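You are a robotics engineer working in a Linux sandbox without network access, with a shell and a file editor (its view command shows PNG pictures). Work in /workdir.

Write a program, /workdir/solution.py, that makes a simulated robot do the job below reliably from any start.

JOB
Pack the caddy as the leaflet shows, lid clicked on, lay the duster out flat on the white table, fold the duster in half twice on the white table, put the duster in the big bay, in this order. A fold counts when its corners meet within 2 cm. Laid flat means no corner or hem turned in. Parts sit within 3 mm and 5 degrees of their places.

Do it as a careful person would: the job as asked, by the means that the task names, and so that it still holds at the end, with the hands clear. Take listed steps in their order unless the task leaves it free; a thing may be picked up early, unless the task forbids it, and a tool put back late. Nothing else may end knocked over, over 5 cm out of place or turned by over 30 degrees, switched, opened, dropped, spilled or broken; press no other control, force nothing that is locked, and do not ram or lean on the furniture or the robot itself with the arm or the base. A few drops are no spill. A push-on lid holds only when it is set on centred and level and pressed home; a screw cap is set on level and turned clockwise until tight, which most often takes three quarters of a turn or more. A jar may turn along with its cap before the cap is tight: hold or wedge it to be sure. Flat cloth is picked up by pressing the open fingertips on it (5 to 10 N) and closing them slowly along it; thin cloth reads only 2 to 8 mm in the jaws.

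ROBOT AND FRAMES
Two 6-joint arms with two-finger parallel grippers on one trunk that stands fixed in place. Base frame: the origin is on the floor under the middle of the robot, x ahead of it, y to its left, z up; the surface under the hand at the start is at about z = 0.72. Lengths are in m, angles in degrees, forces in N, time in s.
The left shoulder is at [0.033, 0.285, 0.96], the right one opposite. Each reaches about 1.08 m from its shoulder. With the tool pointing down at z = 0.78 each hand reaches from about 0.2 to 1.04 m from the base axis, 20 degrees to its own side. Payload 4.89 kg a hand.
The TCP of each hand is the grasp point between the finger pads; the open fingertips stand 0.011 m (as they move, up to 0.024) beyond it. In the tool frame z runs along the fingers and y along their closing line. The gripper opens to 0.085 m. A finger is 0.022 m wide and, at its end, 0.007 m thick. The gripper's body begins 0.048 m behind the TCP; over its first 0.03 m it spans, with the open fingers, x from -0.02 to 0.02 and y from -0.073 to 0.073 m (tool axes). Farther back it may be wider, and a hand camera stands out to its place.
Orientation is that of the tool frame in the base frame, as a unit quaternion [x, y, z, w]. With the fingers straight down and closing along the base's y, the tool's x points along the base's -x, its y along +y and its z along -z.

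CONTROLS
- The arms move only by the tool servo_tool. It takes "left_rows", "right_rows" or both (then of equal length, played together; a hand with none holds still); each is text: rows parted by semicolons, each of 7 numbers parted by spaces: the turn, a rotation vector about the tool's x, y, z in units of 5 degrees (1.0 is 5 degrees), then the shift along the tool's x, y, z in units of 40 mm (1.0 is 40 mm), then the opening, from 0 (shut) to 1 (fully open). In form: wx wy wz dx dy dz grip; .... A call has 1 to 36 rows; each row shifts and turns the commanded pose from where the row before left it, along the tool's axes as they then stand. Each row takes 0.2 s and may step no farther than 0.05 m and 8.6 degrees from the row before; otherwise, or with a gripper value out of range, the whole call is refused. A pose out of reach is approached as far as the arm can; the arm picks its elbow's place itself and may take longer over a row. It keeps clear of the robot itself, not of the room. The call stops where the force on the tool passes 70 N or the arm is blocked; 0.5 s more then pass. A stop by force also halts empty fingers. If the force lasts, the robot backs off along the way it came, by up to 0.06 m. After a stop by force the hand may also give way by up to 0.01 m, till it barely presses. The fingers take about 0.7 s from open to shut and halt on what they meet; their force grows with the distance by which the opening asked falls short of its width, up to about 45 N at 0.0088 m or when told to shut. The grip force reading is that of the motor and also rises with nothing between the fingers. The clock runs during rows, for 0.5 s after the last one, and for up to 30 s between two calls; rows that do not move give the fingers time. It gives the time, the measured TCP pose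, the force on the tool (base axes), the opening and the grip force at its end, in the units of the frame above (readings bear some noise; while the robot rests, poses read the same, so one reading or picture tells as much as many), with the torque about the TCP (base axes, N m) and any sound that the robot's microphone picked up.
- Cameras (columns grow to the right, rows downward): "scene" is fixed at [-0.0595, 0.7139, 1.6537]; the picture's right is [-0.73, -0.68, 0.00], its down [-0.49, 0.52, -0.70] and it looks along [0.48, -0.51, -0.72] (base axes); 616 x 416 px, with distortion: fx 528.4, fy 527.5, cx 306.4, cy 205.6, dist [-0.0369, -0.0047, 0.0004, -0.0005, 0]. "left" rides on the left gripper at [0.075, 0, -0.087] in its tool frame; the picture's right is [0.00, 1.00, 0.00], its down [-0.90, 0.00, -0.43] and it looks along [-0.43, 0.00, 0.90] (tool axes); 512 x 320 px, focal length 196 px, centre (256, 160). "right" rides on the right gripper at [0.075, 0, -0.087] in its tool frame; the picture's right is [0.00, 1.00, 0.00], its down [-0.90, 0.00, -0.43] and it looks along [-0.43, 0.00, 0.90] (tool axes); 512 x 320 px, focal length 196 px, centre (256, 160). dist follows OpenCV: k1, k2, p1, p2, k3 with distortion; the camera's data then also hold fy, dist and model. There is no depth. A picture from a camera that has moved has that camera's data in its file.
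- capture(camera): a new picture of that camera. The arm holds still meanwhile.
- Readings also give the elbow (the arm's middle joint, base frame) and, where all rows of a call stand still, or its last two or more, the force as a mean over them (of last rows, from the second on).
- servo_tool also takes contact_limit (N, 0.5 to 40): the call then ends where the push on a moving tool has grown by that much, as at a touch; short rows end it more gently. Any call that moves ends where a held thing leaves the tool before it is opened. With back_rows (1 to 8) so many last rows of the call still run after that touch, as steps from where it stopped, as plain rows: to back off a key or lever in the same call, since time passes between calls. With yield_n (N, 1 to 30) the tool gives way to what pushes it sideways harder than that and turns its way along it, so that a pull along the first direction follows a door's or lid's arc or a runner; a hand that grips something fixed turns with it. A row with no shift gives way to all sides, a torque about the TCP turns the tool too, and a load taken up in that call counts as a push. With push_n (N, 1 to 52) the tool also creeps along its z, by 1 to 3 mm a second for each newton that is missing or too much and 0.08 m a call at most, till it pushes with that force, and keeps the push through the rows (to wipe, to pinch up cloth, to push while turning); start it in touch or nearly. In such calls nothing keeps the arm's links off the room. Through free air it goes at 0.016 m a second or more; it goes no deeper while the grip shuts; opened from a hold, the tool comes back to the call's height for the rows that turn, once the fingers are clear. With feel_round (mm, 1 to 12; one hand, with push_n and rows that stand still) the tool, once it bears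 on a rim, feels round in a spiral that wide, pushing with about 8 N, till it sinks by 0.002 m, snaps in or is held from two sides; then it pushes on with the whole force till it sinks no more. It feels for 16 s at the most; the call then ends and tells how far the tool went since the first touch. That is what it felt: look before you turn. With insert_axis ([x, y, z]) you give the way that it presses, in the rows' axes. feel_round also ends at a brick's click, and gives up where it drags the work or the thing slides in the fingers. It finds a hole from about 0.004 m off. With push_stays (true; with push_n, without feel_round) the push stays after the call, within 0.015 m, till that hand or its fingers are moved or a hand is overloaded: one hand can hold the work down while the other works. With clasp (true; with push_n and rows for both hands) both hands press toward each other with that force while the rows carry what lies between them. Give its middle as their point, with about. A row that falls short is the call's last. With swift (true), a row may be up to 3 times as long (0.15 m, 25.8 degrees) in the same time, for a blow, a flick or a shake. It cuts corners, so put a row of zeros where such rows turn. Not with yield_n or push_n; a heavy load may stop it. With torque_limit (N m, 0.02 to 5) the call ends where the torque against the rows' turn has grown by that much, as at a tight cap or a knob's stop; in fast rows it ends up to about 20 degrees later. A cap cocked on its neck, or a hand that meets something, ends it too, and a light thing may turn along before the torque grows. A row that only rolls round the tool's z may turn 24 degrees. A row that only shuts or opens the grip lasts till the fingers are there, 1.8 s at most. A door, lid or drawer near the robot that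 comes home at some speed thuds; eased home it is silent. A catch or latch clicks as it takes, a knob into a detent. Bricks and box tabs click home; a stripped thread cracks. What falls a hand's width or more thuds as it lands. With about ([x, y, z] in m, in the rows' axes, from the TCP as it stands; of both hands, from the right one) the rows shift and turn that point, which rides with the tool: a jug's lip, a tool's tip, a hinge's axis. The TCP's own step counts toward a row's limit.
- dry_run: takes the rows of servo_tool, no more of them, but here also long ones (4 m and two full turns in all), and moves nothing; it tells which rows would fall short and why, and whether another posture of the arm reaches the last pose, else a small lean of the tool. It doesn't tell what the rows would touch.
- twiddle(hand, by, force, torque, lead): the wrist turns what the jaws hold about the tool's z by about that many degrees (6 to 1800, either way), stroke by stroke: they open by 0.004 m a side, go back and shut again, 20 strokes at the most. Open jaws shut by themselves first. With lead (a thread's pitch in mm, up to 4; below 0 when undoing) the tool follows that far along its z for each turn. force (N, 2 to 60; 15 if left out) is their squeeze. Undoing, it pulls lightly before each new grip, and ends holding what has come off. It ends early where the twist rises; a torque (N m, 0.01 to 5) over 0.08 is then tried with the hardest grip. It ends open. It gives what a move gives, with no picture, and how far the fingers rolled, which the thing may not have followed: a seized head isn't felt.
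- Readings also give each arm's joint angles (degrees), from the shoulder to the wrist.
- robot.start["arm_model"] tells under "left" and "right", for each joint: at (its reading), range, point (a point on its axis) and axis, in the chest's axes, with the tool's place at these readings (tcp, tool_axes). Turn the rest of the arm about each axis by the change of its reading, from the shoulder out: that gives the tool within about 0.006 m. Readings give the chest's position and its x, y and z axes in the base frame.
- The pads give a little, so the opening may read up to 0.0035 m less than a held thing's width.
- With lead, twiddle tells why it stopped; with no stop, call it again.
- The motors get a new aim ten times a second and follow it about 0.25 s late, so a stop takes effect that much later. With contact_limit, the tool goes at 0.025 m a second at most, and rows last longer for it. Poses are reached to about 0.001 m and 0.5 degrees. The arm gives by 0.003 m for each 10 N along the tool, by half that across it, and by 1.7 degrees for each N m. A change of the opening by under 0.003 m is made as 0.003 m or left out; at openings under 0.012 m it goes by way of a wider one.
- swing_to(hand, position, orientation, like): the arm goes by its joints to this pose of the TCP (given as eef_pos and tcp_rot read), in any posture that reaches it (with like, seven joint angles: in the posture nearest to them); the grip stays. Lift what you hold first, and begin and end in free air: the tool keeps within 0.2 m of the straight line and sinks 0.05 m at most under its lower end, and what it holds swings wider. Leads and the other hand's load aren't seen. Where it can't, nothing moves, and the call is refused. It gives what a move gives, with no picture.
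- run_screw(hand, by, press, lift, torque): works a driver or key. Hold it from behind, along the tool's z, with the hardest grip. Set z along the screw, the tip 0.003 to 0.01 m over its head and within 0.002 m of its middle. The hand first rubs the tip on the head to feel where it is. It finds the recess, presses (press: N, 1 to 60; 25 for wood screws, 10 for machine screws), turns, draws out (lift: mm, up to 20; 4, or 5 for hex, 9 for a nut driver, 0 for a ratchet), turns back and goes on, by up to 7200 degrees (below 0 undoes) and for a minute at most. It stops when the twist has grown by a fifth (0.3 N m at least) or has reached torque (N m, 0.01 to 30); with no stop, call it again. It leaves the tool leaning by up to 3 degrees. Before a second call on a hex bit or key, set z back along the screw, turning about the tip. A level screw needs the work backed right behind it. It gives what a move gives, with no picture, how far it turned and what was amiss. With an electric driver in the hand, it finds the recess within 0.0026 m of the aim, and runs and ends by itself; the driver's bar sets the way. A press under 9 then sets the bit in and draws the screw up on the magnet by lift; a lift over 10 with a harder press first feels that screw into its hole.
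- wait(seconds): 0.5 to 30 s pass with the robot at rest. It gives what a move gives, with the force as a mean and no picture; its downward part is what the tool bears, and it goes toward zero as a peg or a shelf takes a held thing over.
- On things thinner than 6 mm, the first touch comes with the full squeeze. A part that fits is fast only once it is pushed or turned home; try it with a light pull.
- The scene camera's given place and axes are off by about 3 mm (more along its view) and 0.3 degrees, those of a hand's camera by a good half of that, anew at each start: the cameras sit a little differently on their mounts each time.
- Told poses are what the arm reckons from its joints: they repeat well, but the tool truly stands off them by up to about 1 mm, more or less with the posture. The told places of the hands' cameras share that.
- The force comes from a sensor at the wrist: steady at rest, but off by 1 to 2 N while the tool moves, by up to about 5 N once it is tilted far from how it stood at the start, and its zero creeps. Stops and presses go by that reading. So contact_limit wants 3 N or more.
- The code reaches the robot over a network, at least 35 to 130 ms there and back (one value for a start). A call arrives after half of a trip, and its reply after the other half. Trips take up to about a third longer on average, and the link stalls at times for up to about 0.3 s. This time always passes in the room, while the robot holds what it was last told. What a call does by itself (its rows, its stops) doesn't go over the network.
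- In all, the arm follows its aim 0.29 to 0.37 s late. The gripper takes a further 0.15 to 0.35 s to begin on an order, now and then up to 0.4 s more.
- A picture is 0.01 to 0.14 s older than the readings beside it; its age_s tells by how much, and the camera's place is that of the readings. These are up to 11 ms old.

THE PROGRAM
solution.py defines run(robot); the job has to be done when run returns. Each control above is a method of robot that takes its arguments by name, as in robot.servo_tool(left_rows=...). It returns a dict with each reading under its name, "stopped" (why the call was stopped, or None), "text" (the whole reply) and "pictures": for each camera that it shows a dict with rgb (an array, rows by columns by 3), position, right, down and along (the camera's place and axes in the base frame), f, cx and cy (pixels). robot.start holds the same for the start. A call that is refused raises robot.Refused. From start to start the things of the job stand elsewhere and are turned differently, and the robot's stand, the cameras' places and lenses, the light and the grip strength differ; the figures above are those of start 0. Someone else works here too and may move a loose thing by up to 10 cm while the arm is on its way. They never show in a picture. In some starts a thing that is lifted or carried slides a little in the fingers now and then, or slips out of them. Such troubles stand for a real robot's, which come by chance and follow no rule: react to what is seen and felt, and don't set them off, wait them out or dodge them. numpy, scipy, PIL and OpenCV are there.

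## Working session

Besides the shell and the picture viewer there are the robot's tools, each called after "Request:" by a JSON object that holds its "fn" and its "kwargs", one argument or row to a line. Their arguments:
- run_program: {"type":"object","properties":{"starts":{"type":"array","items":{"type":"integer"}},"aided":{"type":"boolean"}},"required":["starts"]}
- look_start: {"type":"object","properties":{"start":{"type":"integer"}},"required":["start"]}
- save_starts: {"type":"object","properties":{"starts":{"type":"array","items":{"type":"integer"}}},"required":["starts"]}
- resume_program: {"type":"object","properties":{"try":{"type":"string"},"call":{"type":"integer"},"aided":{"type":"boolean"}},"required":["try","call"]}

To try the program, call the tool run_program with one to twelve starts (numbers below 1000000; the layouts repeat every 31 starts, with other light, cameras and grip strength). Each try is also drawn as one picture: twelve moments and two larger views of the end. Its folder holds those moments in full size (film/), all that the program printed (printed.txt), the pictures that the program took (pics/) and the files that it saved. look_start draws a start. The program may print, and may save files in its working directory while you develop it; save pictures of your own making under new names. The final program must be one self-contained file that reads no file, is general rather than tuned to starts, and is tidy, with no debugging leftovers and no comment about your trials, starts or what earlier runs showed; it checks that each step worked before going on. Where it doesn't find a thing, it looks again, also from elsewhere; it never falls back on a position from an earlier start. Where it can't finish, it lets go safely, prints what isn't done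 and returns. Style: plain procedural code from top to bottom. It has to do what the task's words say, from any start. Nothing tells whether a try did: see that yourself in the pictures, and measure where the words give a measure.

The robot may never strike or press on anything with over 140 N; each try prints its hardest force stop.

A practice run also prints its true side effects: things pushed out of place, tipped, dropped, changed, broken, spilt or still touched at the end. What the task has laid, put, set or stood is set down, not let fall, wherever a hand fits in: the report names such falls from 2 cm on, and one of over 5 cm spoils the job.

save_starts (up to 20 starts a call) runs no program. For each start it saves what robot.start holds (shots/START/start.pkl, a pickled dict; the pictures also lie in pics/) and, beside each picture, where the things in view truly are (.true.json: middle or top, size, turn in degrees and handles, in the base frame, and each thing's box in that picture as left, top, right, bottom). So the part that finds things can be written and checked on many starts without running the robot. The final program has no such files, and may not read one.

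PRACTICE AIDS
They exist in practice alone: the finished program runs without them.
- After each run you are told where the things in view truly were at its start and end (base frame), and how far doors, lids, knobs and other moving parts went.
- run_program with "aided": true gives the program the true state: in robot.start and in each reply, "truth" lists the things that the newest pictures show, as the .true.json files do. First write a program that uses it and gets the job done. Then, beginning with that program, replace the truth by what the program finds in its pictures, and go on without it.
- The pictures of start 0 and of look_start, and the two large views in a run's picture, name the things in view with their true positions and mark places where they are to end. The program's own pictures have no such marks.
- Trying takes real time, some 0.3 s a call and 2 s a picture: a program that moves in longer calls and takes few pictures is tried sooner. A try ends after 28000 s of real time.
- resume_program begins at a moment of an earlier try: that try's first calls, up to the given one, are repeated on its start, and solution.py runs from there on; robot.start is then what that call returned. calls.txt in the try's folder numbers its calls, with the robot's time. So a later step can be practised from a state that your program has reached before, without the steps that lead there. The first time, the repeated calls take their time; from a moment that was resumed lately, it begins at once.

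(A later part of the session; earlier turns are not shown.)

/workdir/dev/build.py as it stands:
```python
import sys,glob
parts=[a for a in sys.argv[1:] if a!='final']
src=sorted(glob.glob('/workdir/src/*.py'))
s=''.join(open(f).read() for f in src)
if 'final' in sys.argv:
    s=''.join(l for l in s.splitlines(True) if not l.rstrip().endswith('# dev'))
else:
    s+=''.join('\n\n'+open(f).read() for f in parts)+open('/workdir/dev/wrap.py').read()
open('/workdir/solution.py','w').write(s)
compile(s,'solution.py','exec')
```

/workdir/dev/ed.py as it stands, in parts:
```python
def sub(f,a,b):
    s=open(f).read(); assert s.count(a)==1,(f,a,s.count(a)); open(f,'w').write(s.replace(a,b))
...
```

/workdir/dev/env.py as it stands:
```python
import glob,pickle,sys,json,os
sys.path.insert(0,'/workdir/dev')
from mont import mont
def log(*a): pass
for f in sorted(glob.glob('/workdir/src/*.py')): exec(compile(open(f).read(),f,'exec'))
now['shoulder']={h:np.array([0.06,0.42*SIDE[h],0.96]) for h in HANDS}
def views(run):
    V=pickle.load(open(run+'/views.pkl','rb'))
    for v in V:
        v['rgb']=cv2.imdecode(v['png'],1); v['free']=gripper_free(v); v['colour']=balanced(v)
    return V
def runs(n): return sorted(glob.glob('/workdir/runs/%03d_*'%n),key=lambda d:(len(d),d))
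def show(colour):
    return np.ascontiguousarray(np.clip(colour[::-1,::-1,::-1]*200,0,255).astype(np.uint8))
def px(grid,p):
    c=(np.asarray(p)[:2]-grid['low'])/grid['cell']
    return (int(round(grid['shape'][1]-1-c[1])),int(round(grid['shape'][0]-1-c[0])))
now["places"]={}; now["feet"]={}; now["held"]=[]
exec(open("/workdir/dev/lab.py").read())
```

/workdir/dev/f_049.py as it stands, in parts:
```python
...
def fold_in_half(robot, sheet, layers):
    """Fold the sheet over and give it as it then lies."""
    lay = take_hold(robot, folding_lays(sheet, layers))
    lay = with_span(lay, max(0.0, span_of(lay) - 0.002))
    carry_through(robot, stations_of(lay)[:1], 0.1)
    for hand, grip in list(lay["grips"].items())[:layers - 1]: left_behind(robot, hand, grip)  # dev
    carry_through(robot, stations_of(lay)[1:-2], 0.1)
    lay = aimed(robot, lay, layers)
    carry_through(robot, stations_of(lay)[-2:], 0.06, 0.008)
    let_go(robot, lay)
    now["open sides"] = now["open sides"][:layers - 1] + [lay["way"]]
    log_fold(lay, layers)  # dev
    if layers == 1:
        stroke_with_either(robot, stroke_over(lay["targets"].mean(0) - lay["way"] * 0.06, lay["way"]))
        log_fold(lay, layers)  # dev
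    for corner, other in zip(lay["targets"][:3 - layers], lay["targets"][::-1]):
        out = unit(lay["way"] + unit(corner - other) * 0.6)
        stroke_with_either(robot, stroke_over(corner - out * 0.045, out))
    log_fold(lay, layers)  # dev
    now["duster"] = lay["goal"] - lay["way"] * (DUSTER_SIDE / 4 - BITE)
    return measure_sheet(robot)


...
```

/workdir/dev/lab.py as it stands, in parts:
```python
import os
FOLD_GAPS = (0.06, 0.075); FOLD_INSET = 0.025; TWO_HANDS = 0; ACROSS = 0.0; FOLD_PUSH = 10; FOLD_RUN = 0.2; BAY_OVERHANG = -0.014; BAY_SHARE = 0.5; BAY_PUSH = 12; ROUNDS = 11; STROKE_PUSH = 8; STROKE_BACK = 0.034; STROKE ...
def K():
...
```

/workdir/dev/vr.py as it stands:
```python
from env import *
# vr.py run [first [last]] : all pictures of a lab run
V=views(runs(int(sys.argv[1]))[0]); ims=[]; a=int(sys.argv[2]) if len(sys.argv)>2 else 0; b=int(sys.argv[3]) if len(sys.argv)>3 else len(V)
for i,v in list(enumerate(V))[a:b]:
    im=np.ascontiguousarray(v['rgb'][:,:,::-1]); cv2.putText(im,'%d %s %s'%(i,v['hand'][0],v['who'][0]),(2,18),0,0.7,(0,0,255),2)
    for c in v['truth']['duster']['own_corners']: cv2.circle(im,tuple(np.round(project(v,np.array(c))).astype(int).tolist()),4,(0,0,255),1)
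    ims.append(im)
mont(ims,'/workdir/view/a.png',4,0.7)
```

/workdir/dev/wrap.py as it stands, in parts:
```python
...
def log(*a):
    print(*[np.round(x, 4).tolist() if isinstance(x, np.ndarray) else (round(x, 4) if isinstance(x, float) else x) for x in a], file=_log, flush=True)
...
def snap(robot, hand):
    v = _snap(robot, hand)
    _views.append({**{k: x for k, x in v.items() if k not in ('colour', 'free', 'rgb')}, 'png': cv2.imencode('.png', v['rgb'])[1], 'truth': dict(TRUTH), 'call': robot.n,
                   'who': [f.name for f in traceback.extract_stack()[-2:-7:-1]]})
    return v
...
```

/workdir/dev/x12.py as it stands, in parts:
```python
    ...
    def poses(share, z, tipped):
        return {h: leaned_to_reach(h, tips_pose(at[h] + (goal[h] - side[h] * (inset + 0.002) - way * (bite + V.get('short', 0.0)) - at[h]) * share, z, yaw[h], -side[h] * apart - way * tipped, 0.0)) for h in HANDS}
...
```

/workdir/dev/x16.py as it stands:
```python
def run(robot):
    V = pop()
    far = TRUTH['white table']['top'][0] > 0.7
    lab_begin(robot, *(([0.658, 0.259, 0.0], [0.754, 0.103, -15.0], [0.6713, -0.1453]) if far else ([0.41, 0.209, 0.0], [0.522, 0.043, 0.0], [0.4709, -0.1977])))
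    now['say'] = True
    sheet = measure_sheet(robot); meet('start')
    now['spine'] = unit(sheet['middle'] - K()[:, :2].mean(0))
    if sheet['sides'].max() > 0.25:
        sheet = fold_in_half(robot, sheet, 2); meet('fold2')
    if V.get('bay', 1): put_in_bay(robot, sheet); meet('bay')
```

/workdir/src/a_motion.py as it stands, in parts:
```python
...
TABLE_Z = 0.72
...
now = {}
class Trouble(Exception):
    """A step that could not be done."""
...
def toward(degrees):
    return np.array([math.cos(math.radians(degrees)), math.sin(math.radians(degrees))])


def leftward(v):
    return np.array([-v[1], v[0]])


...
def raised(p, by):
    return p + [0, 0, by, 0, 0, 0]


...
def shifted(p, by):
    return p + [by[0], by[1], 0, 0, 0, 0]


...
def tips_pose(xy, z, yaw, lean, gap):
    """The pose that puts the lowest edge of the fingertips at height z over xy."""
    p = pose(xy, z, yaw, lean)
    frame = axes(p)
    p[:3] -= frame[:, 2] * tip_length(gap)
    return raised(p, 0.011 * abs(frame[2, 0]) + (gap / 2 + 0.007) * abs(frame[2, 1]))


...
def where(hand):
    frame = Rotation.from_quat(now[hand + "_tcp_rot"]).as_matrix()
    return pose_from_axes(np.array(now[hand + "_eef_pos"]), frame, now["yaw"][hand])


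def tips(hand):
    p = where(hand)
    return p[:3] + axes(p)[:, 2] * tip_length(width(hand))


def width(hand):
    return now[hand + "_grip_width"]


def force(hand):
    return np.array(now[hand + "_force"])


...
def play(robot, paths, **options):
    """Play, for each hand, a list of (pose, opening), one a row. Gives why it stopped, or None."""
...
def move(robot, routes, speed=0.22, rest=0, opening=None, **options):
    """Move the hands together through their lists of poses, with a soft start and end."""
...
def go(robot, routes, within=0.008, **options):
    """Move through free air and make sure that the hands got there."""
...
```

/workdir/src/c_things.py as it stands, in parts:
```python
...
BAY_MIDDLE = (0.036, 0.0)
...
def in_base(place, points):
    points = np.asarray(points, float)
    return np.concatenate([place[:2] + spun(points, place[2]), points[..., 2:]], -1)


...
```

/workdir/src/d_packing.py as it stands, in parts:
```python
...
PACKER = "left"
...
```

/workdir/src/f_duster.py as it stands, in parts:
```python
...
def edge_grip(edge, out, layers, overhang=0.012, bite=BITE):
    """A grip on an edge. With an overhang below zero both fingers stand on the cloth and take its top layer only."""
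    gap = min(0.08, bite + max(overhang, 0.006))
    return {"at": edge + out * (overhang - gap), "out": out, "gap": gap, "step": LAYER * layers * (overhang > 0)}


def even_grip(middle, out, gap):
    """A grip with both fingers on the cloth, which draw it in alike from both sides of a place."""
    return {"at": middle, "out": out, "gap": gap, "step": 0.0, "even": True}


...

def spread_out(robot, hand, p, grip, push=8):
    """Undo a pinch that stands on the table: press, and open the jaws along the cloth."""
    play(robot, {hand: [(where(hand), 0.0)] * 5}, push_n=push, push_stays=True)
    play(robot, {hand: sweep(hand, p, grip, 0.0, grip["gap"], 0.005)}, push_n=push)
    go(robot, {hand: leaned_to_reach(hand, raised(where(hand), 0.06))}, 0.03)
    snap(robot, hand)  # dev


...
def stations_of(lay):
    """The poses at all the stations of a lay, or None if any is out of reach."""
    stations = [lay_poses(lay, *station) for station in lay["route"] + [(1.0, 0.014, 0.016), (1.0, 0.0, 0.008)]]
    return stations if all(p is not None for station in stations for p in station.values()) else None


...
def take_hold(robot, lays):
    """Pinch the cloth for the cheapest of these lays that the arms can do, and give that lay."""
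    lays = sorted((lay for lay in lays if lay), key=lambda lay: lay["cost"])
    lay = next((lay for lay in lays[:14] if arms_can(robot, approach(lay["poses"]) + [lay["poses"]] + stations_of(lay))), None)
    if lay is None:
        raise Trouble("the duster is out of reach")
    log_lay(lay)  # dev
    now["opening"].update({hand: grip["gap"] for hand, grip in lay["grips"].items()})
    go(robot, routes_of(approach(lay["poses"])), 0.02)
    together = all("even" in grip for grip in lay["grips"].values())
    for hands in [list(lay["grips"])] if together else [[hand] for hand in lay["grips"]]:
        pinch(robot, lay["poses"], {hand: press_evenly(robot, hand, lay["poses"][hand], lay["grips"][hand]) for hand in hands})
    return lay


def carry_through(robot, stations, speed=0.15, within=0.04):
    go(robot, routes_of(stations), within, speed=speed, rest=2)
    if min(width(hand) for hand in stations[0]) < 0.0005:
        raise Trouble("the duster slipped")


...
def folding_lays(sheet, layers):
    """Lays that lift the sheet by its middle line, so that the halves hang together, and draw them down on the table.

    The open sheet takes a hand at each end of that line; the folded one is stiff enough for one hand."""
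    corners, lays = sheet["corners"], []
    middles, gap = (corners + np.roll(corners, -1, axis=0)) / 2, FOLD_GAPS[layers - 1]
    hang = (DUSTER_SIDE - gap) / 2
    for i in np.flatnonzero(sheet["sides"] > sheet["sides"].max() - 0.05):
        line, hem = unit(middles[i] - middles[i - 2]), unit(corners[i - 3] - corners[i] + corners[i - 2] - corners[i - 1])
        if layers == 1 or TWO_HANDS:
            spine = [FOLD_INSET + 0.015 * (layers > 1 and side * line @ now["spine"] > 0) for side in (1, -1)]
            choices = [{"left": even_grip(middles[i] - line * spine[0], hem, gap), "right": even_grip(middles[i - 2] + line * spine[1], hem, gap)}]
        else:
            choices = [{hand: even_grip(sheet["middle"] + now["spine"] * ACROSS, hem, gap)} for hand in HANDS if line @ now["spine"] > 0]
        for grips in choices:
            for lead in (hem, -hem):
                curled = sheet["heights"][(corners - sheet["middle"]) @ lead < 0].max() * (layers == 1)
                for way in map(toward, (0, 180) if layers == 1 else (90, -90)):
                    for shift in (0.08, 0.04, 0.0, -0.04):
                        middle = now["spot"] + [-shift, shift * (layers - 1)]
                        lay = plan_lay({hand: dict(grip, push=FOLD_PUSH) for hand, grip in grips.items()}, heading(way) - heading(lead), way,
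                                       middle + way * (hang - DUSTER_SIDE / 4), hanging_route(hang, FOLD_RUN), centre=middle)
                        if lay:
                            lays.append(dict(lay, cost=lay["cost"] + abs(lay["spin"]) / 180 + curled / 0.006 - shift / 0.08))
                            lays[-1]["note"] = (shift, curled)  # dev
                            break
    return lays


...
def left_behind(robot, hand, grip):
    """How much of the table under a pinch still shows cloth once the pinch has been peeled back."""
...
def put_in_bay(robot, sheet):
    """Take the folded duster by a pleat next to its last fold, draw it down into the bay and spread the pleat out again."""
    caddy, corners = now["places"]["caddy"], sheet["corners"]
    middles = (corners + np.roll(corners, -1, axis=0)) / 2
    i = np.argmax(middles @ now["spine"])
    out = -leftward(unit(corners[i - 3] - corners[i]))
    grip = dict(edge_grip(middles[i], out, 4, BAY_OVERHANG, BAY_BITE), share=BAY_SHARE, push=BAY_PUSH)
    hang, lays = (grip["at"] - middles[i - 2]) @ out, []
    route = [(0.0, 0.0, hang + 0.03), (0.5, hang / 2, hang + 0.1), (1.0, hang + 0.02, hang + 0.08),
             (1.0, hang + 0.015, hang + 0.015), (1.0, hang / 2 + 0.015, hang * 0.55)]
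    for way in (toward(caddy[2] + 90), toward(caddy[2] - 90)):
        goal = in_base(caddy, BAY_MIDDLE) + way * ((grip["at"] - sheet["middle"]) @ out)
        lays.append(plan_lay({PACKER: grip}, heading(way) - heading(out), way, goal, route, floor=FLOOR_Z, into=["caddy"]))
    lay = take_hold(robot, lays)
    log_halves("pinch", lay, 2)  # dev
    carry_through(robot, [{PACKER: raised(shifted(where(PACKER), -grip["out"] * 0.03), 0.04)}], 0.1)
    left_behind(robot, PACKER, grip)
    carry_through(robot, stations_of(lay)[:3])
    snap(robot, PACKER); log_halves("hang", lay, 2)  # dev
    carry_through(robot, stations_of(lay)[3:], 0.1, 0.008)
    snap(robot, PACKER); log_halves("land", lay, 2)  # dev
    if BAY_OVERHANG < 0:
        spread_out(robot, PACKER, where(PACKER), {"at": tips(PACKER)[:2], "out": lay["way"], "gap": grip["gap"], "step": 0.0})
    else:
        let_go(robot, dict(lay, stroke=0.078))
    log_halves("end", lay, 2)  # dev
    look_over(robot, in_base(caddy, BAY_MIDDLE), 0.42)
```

View /workdir/view/a.png

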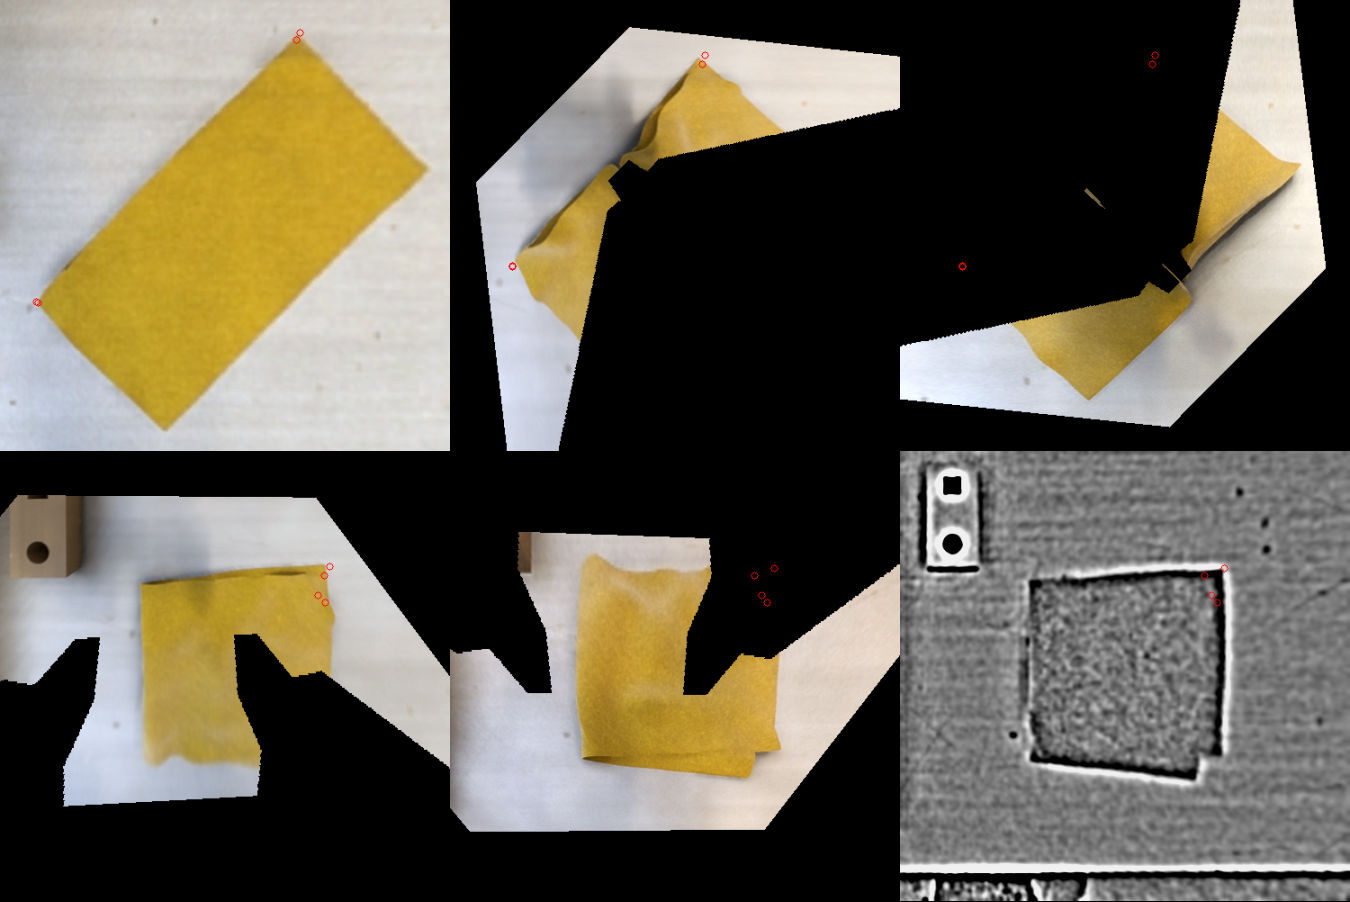

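```bash
cd /workdir; grep -A1 "press_evenly\|pinch<" runs/053_start155/log.txt | grep -v "^--\|capture\|SHARE\|PINCH" | cut -c1-230 | sed 's/<take_hold<fold_in_half//; s/<take_hold<put_in_bay//; s/push_stays.: True//' | head -44
```

```text
#7 628.0 press_evenly<take_hold   L3[0.5283 -0.1580 0.7465|-135.0 -8.4 -8.3] F[0.6, -1.4, 0.0] w0.0700 T[0.2, 0.11, 0.0]
   K [[419, -32, 721], [652, -263, 722], [658, -266, 721], [418, -33, 721]]
#8 630.0 press_evenly {'push_n': 10, '}  L6[0.5270 -0.1601 0.7397|-135.0 -8.7 -8.3] F[1.2, 2.1, 9.9] w0.0707 T[0.27, 0.27, -0.04]
   K [[419, -32, 721], [652, -263, 722], [658, -266, 721], [418, -33, 721]]
#9 631.3 press_evenly {'push_n': 10, '}  L3[0.5270 -0.1601 0.7397|-135.0 -8.7 -8.3] F[1.0, 2.0, 9.5] w0.0707 T[0.28, 0.24, -0.03]
   K [[419, -32, 721], [652, -263, 722], [658, -266, 721], [418, -33, 721]]
#10 632.6 press_evenly {'push_n': 10, '}  L3[0.5271 -0.1602 0.7397|-135.0 -8.7 -8.2] F[0.8, 1.8, 9.1] w0.0707 T[0.23, 0.19, -0.01]
   K [[419, -32, 721], [652, -263, 722], [658, -266, 721], [418, -33, 721]]
#11 634.0 press_evenly<take_hold   R3[0.4460 -0.2398 0.7465|45.1 8.1 8.3] F[-0.2, 0.3, -0.2] w0.0705 T[-0.05, -0.07, -0.01]
   K [[419, -32, 721], [652, -263, 722], [658, -266, 721], [418, -33, 721]]
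#12 635.9 press_evenly {'push_n': 10, '}  R6[0.4476 -0.2391 0.7385|45.1 8.7 8.5] F[-0.9, -1.0, 9.3] w0.0712 T[0.02, 0.08, 0.02]
   K [[419, -32, 721], [652, -263, 722], [658, -266, 721], [418, -33, 721]]
#13 637.2 press_evenly {'push_n': 10, '}  R3[0.4475 -0.2391 0.7385|45.1 8.7 8.5] F[-0.7, -0.9, 9.0] w0.0712 T[0.01, 0.09, 0.02]
   K [[419, -32, 721], [652, -263, 722], [658, -266, 721], [418, -33, 721]]
#14 638.5 press_evenly {'push_n': 10, '}  R3[0.4479 -0.2394 0.7383|45.2 8.4 8.7] F[-0.8, -0.6, 10.6] w0.0715 T[-0.13, -0.02, 0.0]
   K [[419, -32, 721], [652, -263, 722], [658, -266, 721], [418, -33, 721]]
#15 640.6 pinch {'push_n': 10, '}  L5[0.5276 -0.1600 0.7441|-134.8 -8.9 -8.4] F[1.0, -1.5, 8.2] w0.0525 T[0.26, 0.25, -0.03]
   K [[432, -34, 721], [650, -251, 722], [656, -254, 721], [431, -35, 721]]
#16 643.8 pinch {'push_n': 10, '}  R10[0.4480 -0.2409 0.7459|45.2 8.6 8.8] F[1.6, -0.3, 9.9] w0.0348 T[-0.22, -0.26, 0.01]
   K [[422, -45, 721], [643, -258, 722], [649, -261, 721], [421, -46, 721]]
#17 648.1 pinch {'push_n': 10, '}  L14[0.5294 -0.1606 0.7477|-134.8 -11.5 -5.5] F[-1.5, 0.6, 10.1] w0.0040 T[0.16, 0.17, -0.04]
   K [[458, -48, 721], [634, -221, 722], [641, -222, 721], [457, -48, 721]]
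#18 651.2 pinch {'push_n': 10, '}  R10[0.4487 -0.2417 0.7476|45.2 4.8 12.4] F[1.1, 1.8, -0.4] w0.0073 T[-0.15, 0.05, 0.0]
   K [[451, -55, 721], [630, -227, 722], [637, -229, 721], [450, -55, 721]]
#19 652.3 pinch   L2[0.5281 -0.1571 0.7489|-134.7 -8.8 -8.5] F[-0.8, -2.7, -0.4] w0.0035 T[0.09, 0.18, -0.02] R2[0.4443 -0.2413 0.7499|45.2 8.2 8.7] F[2.2, 1.1, 0.2] w0.0067 T[0.1, -0.02, 0.04]
   K [[451, -55, 721], [630, -224, 722], [638, -226, 721], [450, -55, 721]]
HALVES pinch (-127 -88 1) (-120 -84 2) (126 -78 1) (127 -77 1)
#48 706.4 press_evenly<take_hold   L5[0.3882 -0.0794 0.7410|0.5 0.0 -0.3] F[-0.1, -0.4, 0.1] w0.0808 T[0.05, -0.01, 0.01]
   K [[454, -187, 721], [471, -181, 723], [478, -198, 721], [447, -192, 721]]
#49 708.9 press_evenly {'push_n': 12, '}  L6[0.3891 -0.0801 0.7342|0.0 0.1 0.0] F[0.5, -0.7, 10.6] w0.0815 T[0.19, 0.14, -0.03]
   K [[454, -186, 721], [472, -180, 723], [478, -197, 721], [447, -191, 721]]
#50 710.3 press_evenly {'push_n': 12, '}  L3[0.3891 -0.0801 0.7341|0.0 0.1 0.0] F[0.4, -0.2, 12.2] w0.0820 T[0.17, 0.18, -0.03]
   K [[454, -186, 721], [472, -180, 723], [478, -197, 721], [447, -191, 721]]
#51 716.2 pinch {'push_n': 12, '}  L21[0.3892 -0.1205 0.7469|0.0 0.2 2.1] F[0.7, 2.9, 14.1] w0.0107 T[0.05, 0.07, 0.01]
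   K [[455, -188, 721], [473, -182, 724], [480, -199, 721], [448, -193, 721]]
#52 717.4 pinch   L2[0.3877 -0.1196 0.7474|0.5 -0.3 0.2] F[0.8, -0.3, 1.7] w0.0105 T[0.07, 0.0, 0.0]
   K [[455, -188, 721], [473, -182, 724], [480, -199, 721], [448, -193, 721]]
HALVES pinch (-80 -92 1) (-74 -60 1) (-69 -67 1) (-63 -85 4)
```

```bash
cd /workdir; cat dev/ed.py; cp src/f_duster.py dev/f_053.py
cat > /tmp/e.py <<'E'
import re
f='/workdir/src/f_duster.py'; s=open(f).read()
a=s.index('def even_grip'); b=s.index('def spread_out')
s=s[:a]+'''def pleat_grip(middle, out, gap):
    """A grip with both fingers on the cloth, wide enough to raise a pleat of all its layers with the ridge at a place."""
    return {"at": middle - out * gap / 2, "out": out, "gap": gap, "step": PLEAT_STEP, "pleat": True}


def jaws_over(p, grip, gap, z=TABLE_Z + 0.008):
    """A hand turned as at p and open by gap over a grip."""
    tilt = np.clip(math.degrees(grip["step"] / (gap + 0.007)), -6, 8)
    return tips_pose(grip["at"] + grip["out"] * gap / 2, z, p[3], p[4:] - grip["out"] * tilt, gap)


def sweep(hand, p, grip, first, last, stride, tilt=0.0):
    """The rows that change the opening while the inner finger stands still. The jaws lag the arm by a row."""
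    gaps = np.linspace(first, last, round(abs(last - first) / stride) + 1)
    off = where(hand) - jaws_over(p, grip, first) - np.append(np.zeros(4), grip["out"] * tilt)
    return [(jaws_over(p, grip, lagging) + off, gap) for lagging, gap in zip(gaps, [*gaps[1:], last])]


def outer_share(hand, grip):
    """How much of a hand's push on the cloth its outer finger bears."""
    push, torque = np.array([force(hand), now[hand + "_torque"]]) - now["unloaded", hand]
    torque -= np.cross(tips(hand) - where(hand)[:3], push)
    share = 0.5 - torque[:2] @ leftward(grip["out"]) / max(push[2], 4.0) / (width(hand) + 0.007)
    log("SHARE", hand, width(hand), grip["step"], share, push)  # dev
    return share


def press_evenly(robot, hand, p, grip):
    """Set the open fingertips down and tilt the hand till both bear. Gives the grip with the step that was felt."""
    gap, start = grip["gap"], jaws_over(p, grip, grip["gap"])
    go(robot, {hand: [raised(start, 0.03), start]}, opening=gap, speed=0.15, rest=1)
    now["unloaded", hand] = np.array([force(hand), now[hand + "_torque"]])
    path = [(start, gap)] * 6
    for _ in range(7):
        play(robot, {hand: path}, push_n=grip.get("push", PINCH_PUSH), push_stays=True)
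        lacking = (PLEAT_SHARE if "pleat" in grip else SHARE) - outer_share(hand, grip)
        if abs(lacking) < 0.13:
            break
        tilted = dict(grip, step=grip["step"] + float(np.clip(lacking * 0.0016, -0.001, 0.001)))
        path = [(where(hand) + jaws_over(p, tilted, gap) - jaws_over(p, grip, gap), gap)] * 3
        grip = grip if "pleat" in grip else tilted
    return grip


def pinch(robot, poses, grips):
    """Shut the jaws of the hands that press on the cloth. Two hands take turns, so that the cloth is not skewed.

    In a pleat the moving finger must bear the more, or it slides over the cloth and the ridge comes to lie off its place."""
    marks = [{"left": [1.0, 0.85, 0.55, 0.25, 0.0], "right": [1.0, 0.7, 0.4, 0.0]}[hand] if len(grips) == 2 or "pleat" in grip else [1.0, 0.0]
             for hand, grip in grips.items()]
    for turn_ in range(4):
        for (hand, grip), shares in zip(grips.items(), marks):
            if turn_ + 1 < len(shares):
                first, last = grip["gap"] * np.array(shares[turn_:turn_ + 2])
                tilt = np.clip((PLEAT_LATER - outer_share(hand, grip)) * first * PLEAT_GAIN, -0.3, 0.5) if turn_ else 0.0
                play(robot, {hand: sweep(hand, poses[hand], grip, first, last, 0.004, tilt)}, push_n=grip.get("push", PINCH_PUSH), push_stays=True)
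    move(robot, {hand: tips_pose(grips[hand]["at"], max(TABLE_Z + 0.008, tips(hand)[2] + 0.003), p[3], p[4:], 0.0)
                 for hand, p in poses.items() if hand in grips}, opening=0.0, rest=1)
    for hand, grip in grips.items(): log("PINCH", hand, grip["gap"], grip["step"], poses[hand][4:], width(hand)); snap(robot, hand)  # dev
    if min(width(hand) for hand in grips) < 0.0008:
        raise Trouble("the pinch did not take")


'''+s[b:]
s=s.replace('all("even" in grip for grip','all("pleat" in grip for grip').replace('even_grip(','pleat_grip(')
s=s.replace('''    grip = dict(edge_grip(middles[i], out, 4, BAY_OVERHANG, BAY_BITE), share=BAY_SHARE, push=BAY_PUSH)
''','''    grip = dict(edge_grip(middles[i], out, 4, BAY_OVERHANG, BAY_BITE), push=BAY_PUSH)
    if BAY_OVERHANG < 0:
        grip = dict(grip, step=PLEAT_STEP, pleat=True)
''')
open(f,'w').write(s)
f='/workdir/dev/lab.py'; s=open(f).read()
s=s.replace('FOLD_GAPS = (0.06, 0.075); FOLD_INSET = 0.025; TWO_HANDS = 0;','PLEAT_STEP = 0.00015; PLEAT_SHARE = 0.55; PLEAT_LATER = 0.7; PLEAT_GAIN = 20; FOLD_GAPS = (0.06, 0.07); FOLD_INSET = 0.02; TWO_HANDS = 1;').replace('FOLD_RUN = 0.2;','FOLD_RUN = 0.22;')
open(f,'w').write(s)
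E
python3 /tmp/e.py; echo 'BAY_OVERHANG=0.01, BAY_BITE=0.06' > dev/queue.txt; python3 dev/build.py dev/lab.py dev/x16.py
```

```text
def sub(f,a,b):
    s=open(f).read(); assert s.count(a)==1,(f,a,s.count(a)); open(f,'w').write(s.replace(a,b))
def cut(f,a,b,new=''):
    s=open(f).read(); i=s.index(a); j=s.index(b,i) if b else len(s); open(f,'w').write(s[:i]+new+s[j:])
A='src/a_motion.py'; B='src/b_pictures.py'; C='src/c_things.py'; D='src/d_packing.py'; E='src/e_duster_look.py'; F='src/f_duster.py'
```

Request:
{"fn": "resume_program", "kwargs": {
  "try": "018_start155",
  "call": 287,
  "aided": true
}}

```text
start 155: the program ran to its end; ended at 742 s after 74 calls; force stops 0; side effects: none; picture: runs/054_start155/film.png
truly, at the start (base frame, m): little wax tin middle [0.292, 0.03, 0.736], turned 120.0 degrees; cork block middle [0.388, 0.03, 0.735], turned -6.0 degrees; dark filler stick middle [0.547, 0.043, 0.755], turned -90.0 degrees; wax brush middle [0.497, 0.043, 0.767], turned -90.0 degrees; red wax lid middle [0.557, -0.063, 0.725], turned 7.0 degrees; duster middle [0.465, -0.226, 0.744], its own corners [[0.505, -0.272, 0.721], [0.454, -0.365, 0.721], [0.537, -0.259, 0.735], [0.399, -0.083, 0.721]], 21% lying open; white table top [0.517, -0.06, 0.72], turned -90.0 degrees; big bay top [0.444, 0.21, 0.725], turned -90.0 degrees; caddy leaflet middle [0.718, 0.28, 0.853], turned -92.0 degrees; brush holder middle [0.522, 0.043, 0.73], turned -90.0 degrees; polishing caddy middle [0.408, 0.21, 0.734], turned -90.0 degrees
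truly, at the end (base frame, m): little wax tin middle [0.297, 0.28, 0.742], turned 98.0 degrees; cork block middle [0.296, 0.217, 0.741], turned -90.0 degrees; dark filler stick middle [0.296, 0.167, 0.756], turned 179.0 degrees; wax brush middle [0.296, 0.126, 0.768], turned -116.0 degrees; red wax lid middle [0.297, 0.28, 0.758], turned -14.0 degrees; duster middle [0.446, 0.212, 0.733], its own corners [[0.472, 0.164, 0.736], [0.526, 0.153, 0.736], [0.517, 0.127, 0.736], [0.506, 0.13, 0.741]], 25% lying open; white table top [0.517, -0.06, 0.72], turned -90.0 degrees; big bay top [0.446, 0.209, 0.725], turned -90.0 degrees; caddy leaflet middle [0.718, 0.28, 0.853], turned -92.0 degrees; polishing caddy middle [0.41, 0.209, 0.734], turned -90.0 degrees; brush holder middle [0.522, 0.043, 0.73], turned -90.0 degrees; upright divider middle [0.453, -0.875, 0.768], turned -90.0 degrees
BAY_OVERHANG=0.01, BAY_BITE=0.06
start [1, 7, 328, 328, 334, 334] z[1, 2, 1, 1] 0.52 0.73
   pinch (-129 -72 1) (-124 -67 2) (135 -65 2) (137 -65 1) [0.0115, 0.0027]
   hang (-20 -61 9) (-19 -64 25) (7 -52 12) (7 -49 8) [0.0115, 0.0027]
   land (-147 -59 1) (-134 -62 3) (-131 -59 1) (-144 -51 1) [0.0115, 0.0027]
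   end (-149 -10 1) (-131 -18 1) (-137 -8 1) (-148 -1 1) [0.084, 0.0848]
fold2 [9, 12, 12, 13, 20, 24] z[1, 1, 1, 1] 0.27 0.746
   pinch (-116 -78 1) (-115 -69 1) (-104 -75 1) (-96 -84 2) [0.004]
   hang (-23 -71 78) (-5 -66 79) (-3 -64 74) (-26 -83 107) [0.004]
   land (-113 -71 7) (-106 -54 7) (-73 -24 28) (-95 -75 8) [0.004]
   end (-112 -72 16) (-109 -61 21) (-75 -27 16) (-86 -81 16) [0.0788]
bay [12, 28, 31, 48, 55, 58] z[16, 16, 16, 21] 0.25 0.759
```

```bash
cd /workdir; grep -h "SHARE\|^LAY\|SHEET2" runs/054_start155/log.txt | cut -c1-200; grep -A1 " pinch" runs/054_start155/log.txt | grep "^   K\|^#" | grep -v capture | cut -c1-200 | sed 's/<take_hold<fold_in_half//; s/<take_hold<put_in_bay//; s/{.*}//' | head -18; cd dev; python3 vr.py 54 2
```

```text
SHEET2 0.4966 [0.329, 0.1645, 0.3343, 0.164] [0.0032, 0.0002, 0.0044, 0.0082] h [-6.0, -4.0, -5.0, -8.0] true [1.0, 2.0, 1.0, 1.0] [[111.0, 113.0], [112.0, 115.0], [-1.0, -2.0], [-2.0, -3.0]]
LAY 1 [0.08, 0.0] cost 2.9178 way [0.0, 1.0] spin -45.1787 [0.5542, -0.182, 0.7538, -134.8213, -8.4848, -8.431] [0.4696, -0.266, 0.7538, 45.1787, 8.4848, 8.431]
SHARE left 0.0707 0.0001 0.7962 [-0.6, 1.9, 9.5]
SHARE left 0.0707 0.0001 0.3878 [-0.9, 2.3, 10.7]
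SHARE left 0.0707 0.0001 0.5234 [-0.7, 2.5, 10.7]
SHARE right 0.0712 0.0001 0.9201 [-1.2, 0.1, 8.6]
SHARE right 0.0715 0.0001 0.612 [-1.3, 0.3, 11.6]
SHARE left 0.06 0.0001 0.7751 [-1.3, 1.4, 9.5]
SHARE right 0.0488 0.0001 0.9119 [-0.9, 0.0, 8.9]
SHARE left 0.0385 0.0001 0.6297 [-2.2, 2.0, 11.2]
SHARE right 0.0267 0.0001 1.0263 [-2.4, -2.8, 17.8]
SHARE left 0.0168 0.0001 1.0196 [-1.8, 0.2, 9.9]
SHEET2 0.258 [0.1714, 0.1744, 0.1626, 0.1662] [0.0071, 0.0106, 0.004, 0.0054] h [4.0, -5.0, 0.0, -4.0] true [1.0, 1.0, 1.0, 1.0] [[154.0, -11.0], [-7.0, 2.0], [-5.0, -154.0], [147.0, -166.0]]
LAY 11 0.0 cost 0.0113 way [0.0, 1.0] spin 2.0275 [0.384, -0.0999, 0.752, -2.0275, 0.0, 0.0]
SHARE left 0.0712 0.0036 0.8039 [-2.0, 2.7, 11.5]
SHARE left 0.0712 0.0029 0.7493 [-1.4, 2.0, 10.9]
SHARE left 0.0712 0.0022 0.4459 [-1.1, 2.3, 10.7]
#14 639.9 pinch   L4[0.5310 -0.1632 0.7424|-135.1 -8.4 -7.9] F[-0.8, 0.7, 7.6] w0.0600 T[0.24, 0.27, -0.01]
   K [[432, -34, 721], [651, -259, 722], [657, -262, 721], [431, -34, 721]]
#15 642.2 pinch   R6[0.4546 -0.2461 0.7434|45.4 7.9 8.5] F[-2.6, 1.0, 11.3] w0.0488 T[0.09, 0.3, 0.02]
   K [[423, -46, 721], [650, -264, 722], [656, -267, 721], [423, -46, 721]]
#16 644.1 pinch   L6[0.5388 -0.1704 0.7460|-135.0 -8.2 -7.7] F[-1.3, 2.3, 10.7] w0.0385 T[0.17, 0.17, 0.01]
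   K [[448, -48, 721], [651, -257, 722], [657, -260, 721], [447, -48, 721]]
#17 646.0 pinch   R6[0.4616 -0.2550 0.7460|45.3 7.9 8.8] F[0.0, 0.7, 3.3] w0.0272 T[-0.04, -0.16, -0.02]
   K [[437, -62, 722], [650, -262, 722], [656, -265, 721], [436, -61, 721]]
#18 648.4 pinch   L6[0.5466 -0.1773 0.7477|-135.0 -7.9 -8.2] F[-0.7, 0.4, 8.9] w0.0168 T[0.28, 0.22, 0.0]
   K [[464, -63, 722], [650, -259, 722], [657, -261, 721], [463, -63, 721]]
#19 650.7 pinch   R8[0.4712 -0.2644 0.7466|44.9 8.9 8.0] F[-8.1, -0.3, 32.1] w0.0032 T[-0.04, 0.16, -0.03]
   K [[452, -82, 722], [646, -266, 722], [653, -268, 721], [451, -82, 721]]
#20 652.4 pinch   L5[0.5524 -0.1840 0.7478|-135.0 -7.7 -8.8] F[-2.6, 1.1, 13.9] w0.0115 T[0.29, 0.2, 0.02]
   K [[462, -82, 722], [646, -264, 722], [653, -266, 721], [460, -82, 721]]
#21 653.5 pinch   L2[0.5535 -0.1821 0.7486|-135.0 -8.3 -8.8] F[-0.2, -2.4, 1.0] w0.0115 T[0.08, 0.18, -0.02] R2[0.4705 -0.2663 0.7503|45.4 8.5 8.3] F[1.1, 2.0, 0.1] w0.0027 T[-0
   K [[462, -83, 722], [647, -264, 722], [654, -265, 721], [461, -82, 721]]
#24 657.3 carry_through<fold_in_half   L14[0.4498 -0.2904 0.9003|-180.0 -12.1 0.3] F[0.0, -0.4, -0.4] w0.0115 R14[0.3319 -0.2907 0.9005|0.2 12.2 0.3] F[1.1, 0.7, 0.3] w0.0027
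#54 714.2 pinch   L18[0.3853 -0.0963 0.7452|-2.1 0.1 -8.5] F[2.1, 2.6, 13.5] w0.0040 T[0.05, 0.19, -0.02]
```

View /workdir/view/a.png

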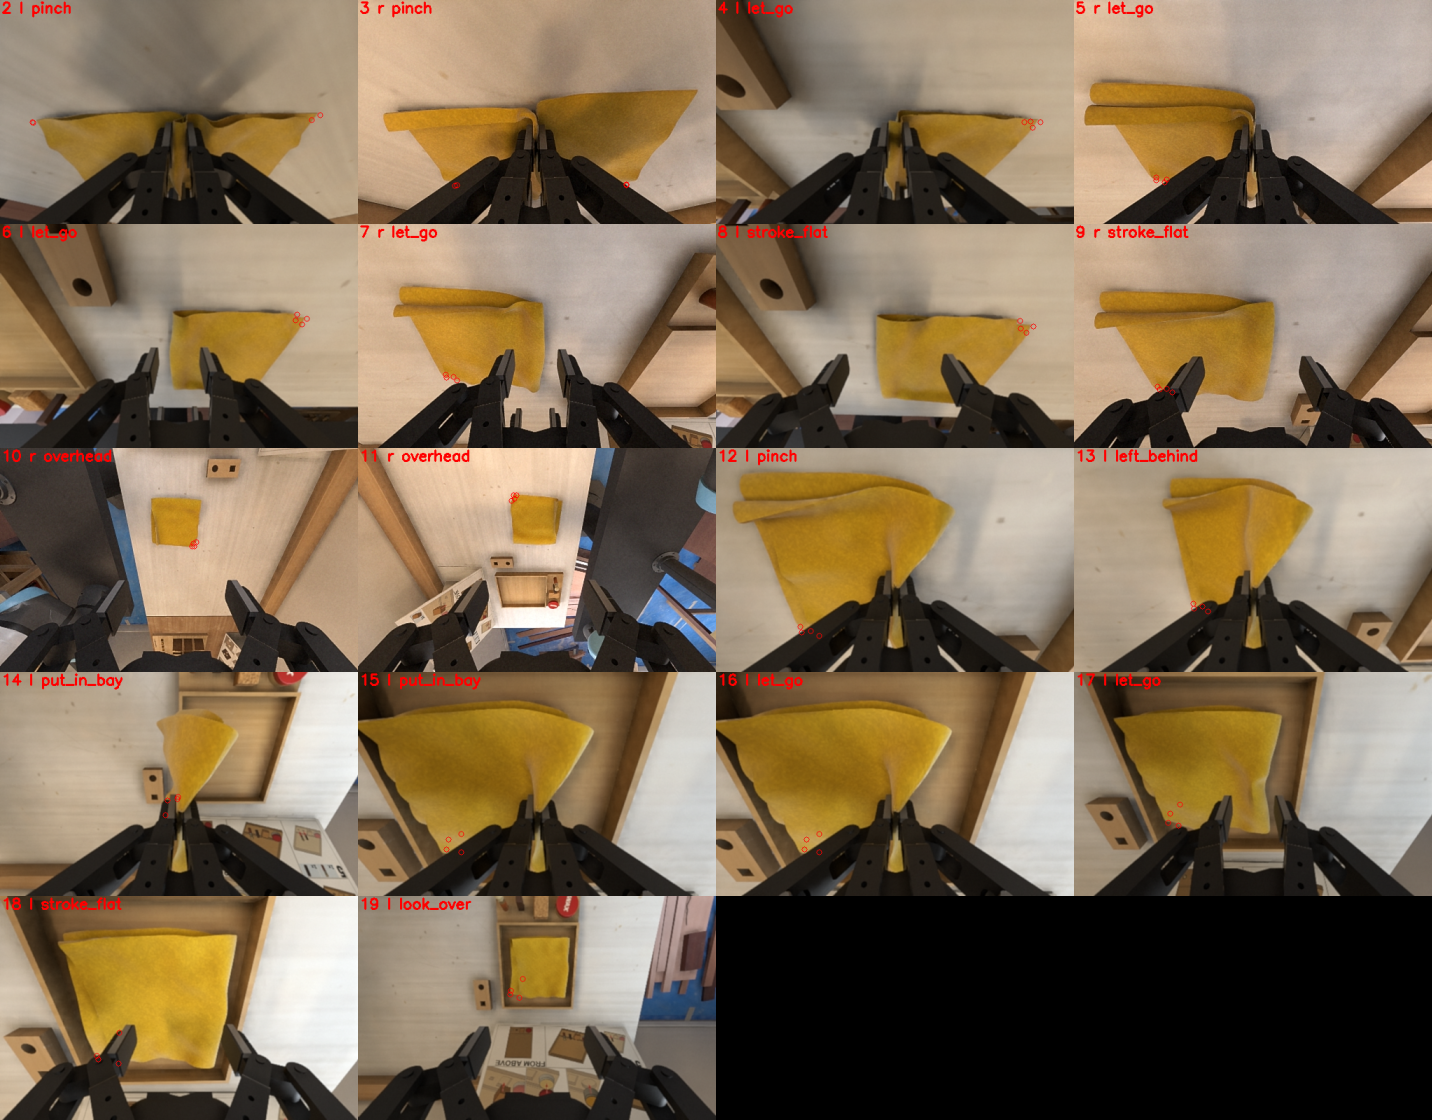

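```bash
cd /workdir
cat > /tmp/e.py <<'E'
exec(open('/workdir/dev/ed.py').read())
sub(F,"FOLD_INSET + 0.015 * (layers","FOLD_INSET + SPINE_INSET * (layers")
sub(F,'''    route = [(0.0, 0.0, hang + 0.03), (0.5, hang / 2, hang + 0.1), (1.0, hang + 0.02, hang + 0.08),
             (1.0, hang + 0.015, hang + 0.015), (1.0, hang / 2 + 0.015, hang * 0.55)]
    for way in (toward(caddy[2] + 90), toward(caddy[2] - 90)):
        goal = in_base(caddy, BAY_MIDDLE) + way * ((grip["at"] - sheet["middle"]) @ out)
''','''    route = [(0.1, 0.0, 0.045), (1.0, 0.22, 0.055), (1.0, 0.1, 0.055), (1.0, 0.045, 0.03)]
    for way in (toward(caddy[2] + 90),):
        goal = in_base(caddy, BAY_MIDDLE) + way * ((grip["at"] - sheet["middle"]) @ out + 0.005)
''')
sub(F,'''    carry_through(robot, [{PACKER: raised(shifted(where(PACKER), -grip["out"] * 0.03), 0.04)}], 0.1)
    left_behind(robot, PACKER, grip)
    carry_through(robot, stations_of(lay)[:3])
''','''    carry_through(robot, stations_of(lay)[:1], 0.1)
    snap(robot, PACKER)  # dev
    carry_through(robot, stations_of(lay)[1:3], 0.12)
''')
sub('dev/lab.py','PLEAT_STEP = 0.00015;','SPINE_INSET = 0.003; PLEAT_STEP = 0.00015;')
sub('dev/lab.py','BAY_OVERHANG = -0.014;','BAY_OVERHANG = 0.01;'); sub('dev/lab.py','BAY_BITE = 0.074;','BAY_BITE = 0.06;')
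E
python3 /tmp/e.py; echo 'FOLD_GAPS=(0.049,0.049), FOLD_PUSH=12' > dev/queue.txt; python3 dev/build.py dev/lab.py dev/x16.py
```

```text
(no output)
```

Request:
{"fn": "resume_program", "kwargs": {
  "try": "018_start155",
  "call": 287,
  "aided": true
}}

```text
start 155: the program ran to its end; ended at 739 s after 73 calls; force stops 0; side effects: none; picture: runs/055_start155/film.png
truly, at the start (base frame, m): little wax tin middle [0.292, 0.03, 0.736], turned 120.0 degrees; cork block middle [0.388, 0.03, 0.735], turned -6.0 degrees; dark filler stick middle [0.547, 0.043, 0.755], turned -90.0 degrees; wax brush middle [0.497, 0.043, 0.767], turned -90.0 degrees; red wax lid middle [0.557, -0.063, 0.725], turned 7.0 degrees; duster middle [0.465, -0.226, 0.744], its own corners [[0.505, -0.272, 0.721], [0.454, -0.365, 0.721], [0.537, -0.259, 0.735], [0.399, -0.083, 0.721]], 21% lying open; white table top [0.517, -0.06, 0.72], turned -90.0 degrees; big bay top [0.444, 0.21, 0.725], turned -90.0 degrees; caddy leaflet middle [0.718, 0.28, 0.853], turned -92.0 degrees; brush holder middle [0.522, 0.043, 0.73], turned -90.0 degrees; polishing caddy middle [0.408, 0.21, 0.734], turned -90.0 degrees
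truly, at the end (base frame, m): little wax tin middle [0.297, 0.28, 0.742], turned 98.0 degrees; cork block middle [0.296, 0.217, 0.741], turned -90.0 degrees; dark filler stick middle [0.296, 0.167, 0.756], turned 179.0 degrees; wax brush middle [0.296, 0.126, 0.768], turned -116.0 degrees; red wax lid middle [0.297, 0.28, 0.758], turned -14.0 degrees; duster middle [0.446, 0.203, 0.729], its own corners [[0.518, 0.119, 0.727], [0.509, 0.119, 0.73], [0.515, 0.116, 0.729], [0.515, 0.119, 0.728]], 25% lying open; white table top [0.517, -0.06, 0.72], turned -90.0 degrees; big bay top [0.446, 0.209, 0.725], turned -90.0 degrees; caddy leaflet middle [0.718, 0.28, 0.853], turned -92.0 degrees; polishing caddy middle [0.41, 0.209, 0.734], turned -90.0 degrees; brush holder middle [0.522, 0.043, 0.73], turned -90.0 degrees; upright divider middle [0.453, -0.875, 0.768], turned -90.0 degrees
FOLD_GAPS=(0.049,0.049), FOLD_PUSH=12
start [1, 7, 328, 328, 334, 334] z[1, 2, 1, 1] 0.52 0.73
   pinch (-152 -67 1) (-146 -65 2) (144 -83 1) (144 -81 1) [0.0035, 0.004]
   hang (-14 -76 11) (-16 -76 18) (6 -77 18) (6 -75 14) [0.0035, 0.004]
   land (-149 -84 1) (-147 -80 2) (-128 -87 1) (-142 -81 1) [0.0035, 0.004]
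   end (-146 -34 1) (-142 -31 2) (-125 -38 1) (-139 -32 1) [0.084, 0.084]
fold2 [3, 5, 7, 15, 18, 21] z[1, 2, 1, 1] 0.26 0.735
   pinch (-115 -75 1) (-111 -72 3) (-109 -74 1) (-95 -82 1) [0.0055]
   hang (-109 -65 22) (-105 -62 24) (-105 -66 22) (-103 -70 21) [0.0053]
   land (-120 -69 9) (-119 -63 10) (-117 -69 8) (-117 -73 7) [0.0055]
   end (-127 -69 9) (-124 -63 10) (-124 -69 8) (-124 -72 7) [0.078]
bay [3, 3, 5, 6, 7, 9] z[7, 10, 9, 8] 0.25 0.74
```

```bash
cd /workdir; grep -h "SHARE\|^LAY\|SHEET2" runs/055_start155/log.txt | cut -c1-200; cd dev; python3 vr.py 55 2
```

```text
SHEET2 0.4966 [0.3289, 0.1646, 0.3343, 0.1639] [0.0032, 0.0001, 0.0044, 0.0083] h [-7.0, -4.0, -5.0, -8.0] true [1.0, 2.0, 1.0, 1.0] [[111.0, 113.0], [112.0, 115.0], [-1.0, -2.0], [-2.0, -3.0]]
LAY 1 [0.08, 0.0] cost 2.6707 way [0.0, 1.0] spin -45.1786 [0.5463, -0.175, 0.7536, -134.8214, -7.3885, -7.3432] [0.4542, -0.2666, 0.7536, 45.1786, 7.3885, 7.3432]
SHARE left 0.0495 0.0001 0.5415 [-1.2, 2.4, 10.7]
SHARE right 0.0488 0.0001 0.7646 [-1.2, -0.3, 16.9]
SHARE right 0.0488 0.0001 0.6071 [0.0, 0.8, 12.3]
SHARE left 0.042 0.0001 0.6131 [-1.3, 1.0, 8.9]
SHARE right 0.0345 0.0001 0.4847 [0.1, -0.2, 2.3]
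SHARE left 0.0265 0.0001 0.1828 [-3.0, 1.5, 12.3]
SHARE right 0.0187 0.0001 0.96 [-0.2, -0.5, 1.2]
SHARE left 0.012 0.0001 0.1861 [-0.9, 0.5, 9.3]
SHEET2 0.2484 [0.1661, 0.1691, 0.1684, 0.162] [0.0008, 0.0032, 0.0085, 0.0001] h [5.0, -5.0, -6.0, 10.0] true [1.0, 2.0, 1.0, 1.0] [[172.0, -140.0], [161.0, 9.0], [-5.0, 1.0], [10.0, -146.0]]
LAY 11 0.0 cost 0.0119 way [0.0, 1.0] spin -2.1414 [0.3919, -0.0968, 0.752, 2.1414, 0.0, 0.0]
SHARE left 0.0712 0.0036 0.9073 [-1.6, 1.8, 11.5]
SHARE left 0.0712 0.0027 0.6532 [-1.9, 2.5, 12.9]
SHARE left 0.0712 0.0022 0.569 [-1.8, 1.7, 12.6]
SHARE left 0.0707 0.0019 0.5955 [-1.9, 1.3, 10.9]
SHARE left 0.0712 0.0015 0.3857 [-2.0, 2.3, 10.5]
```

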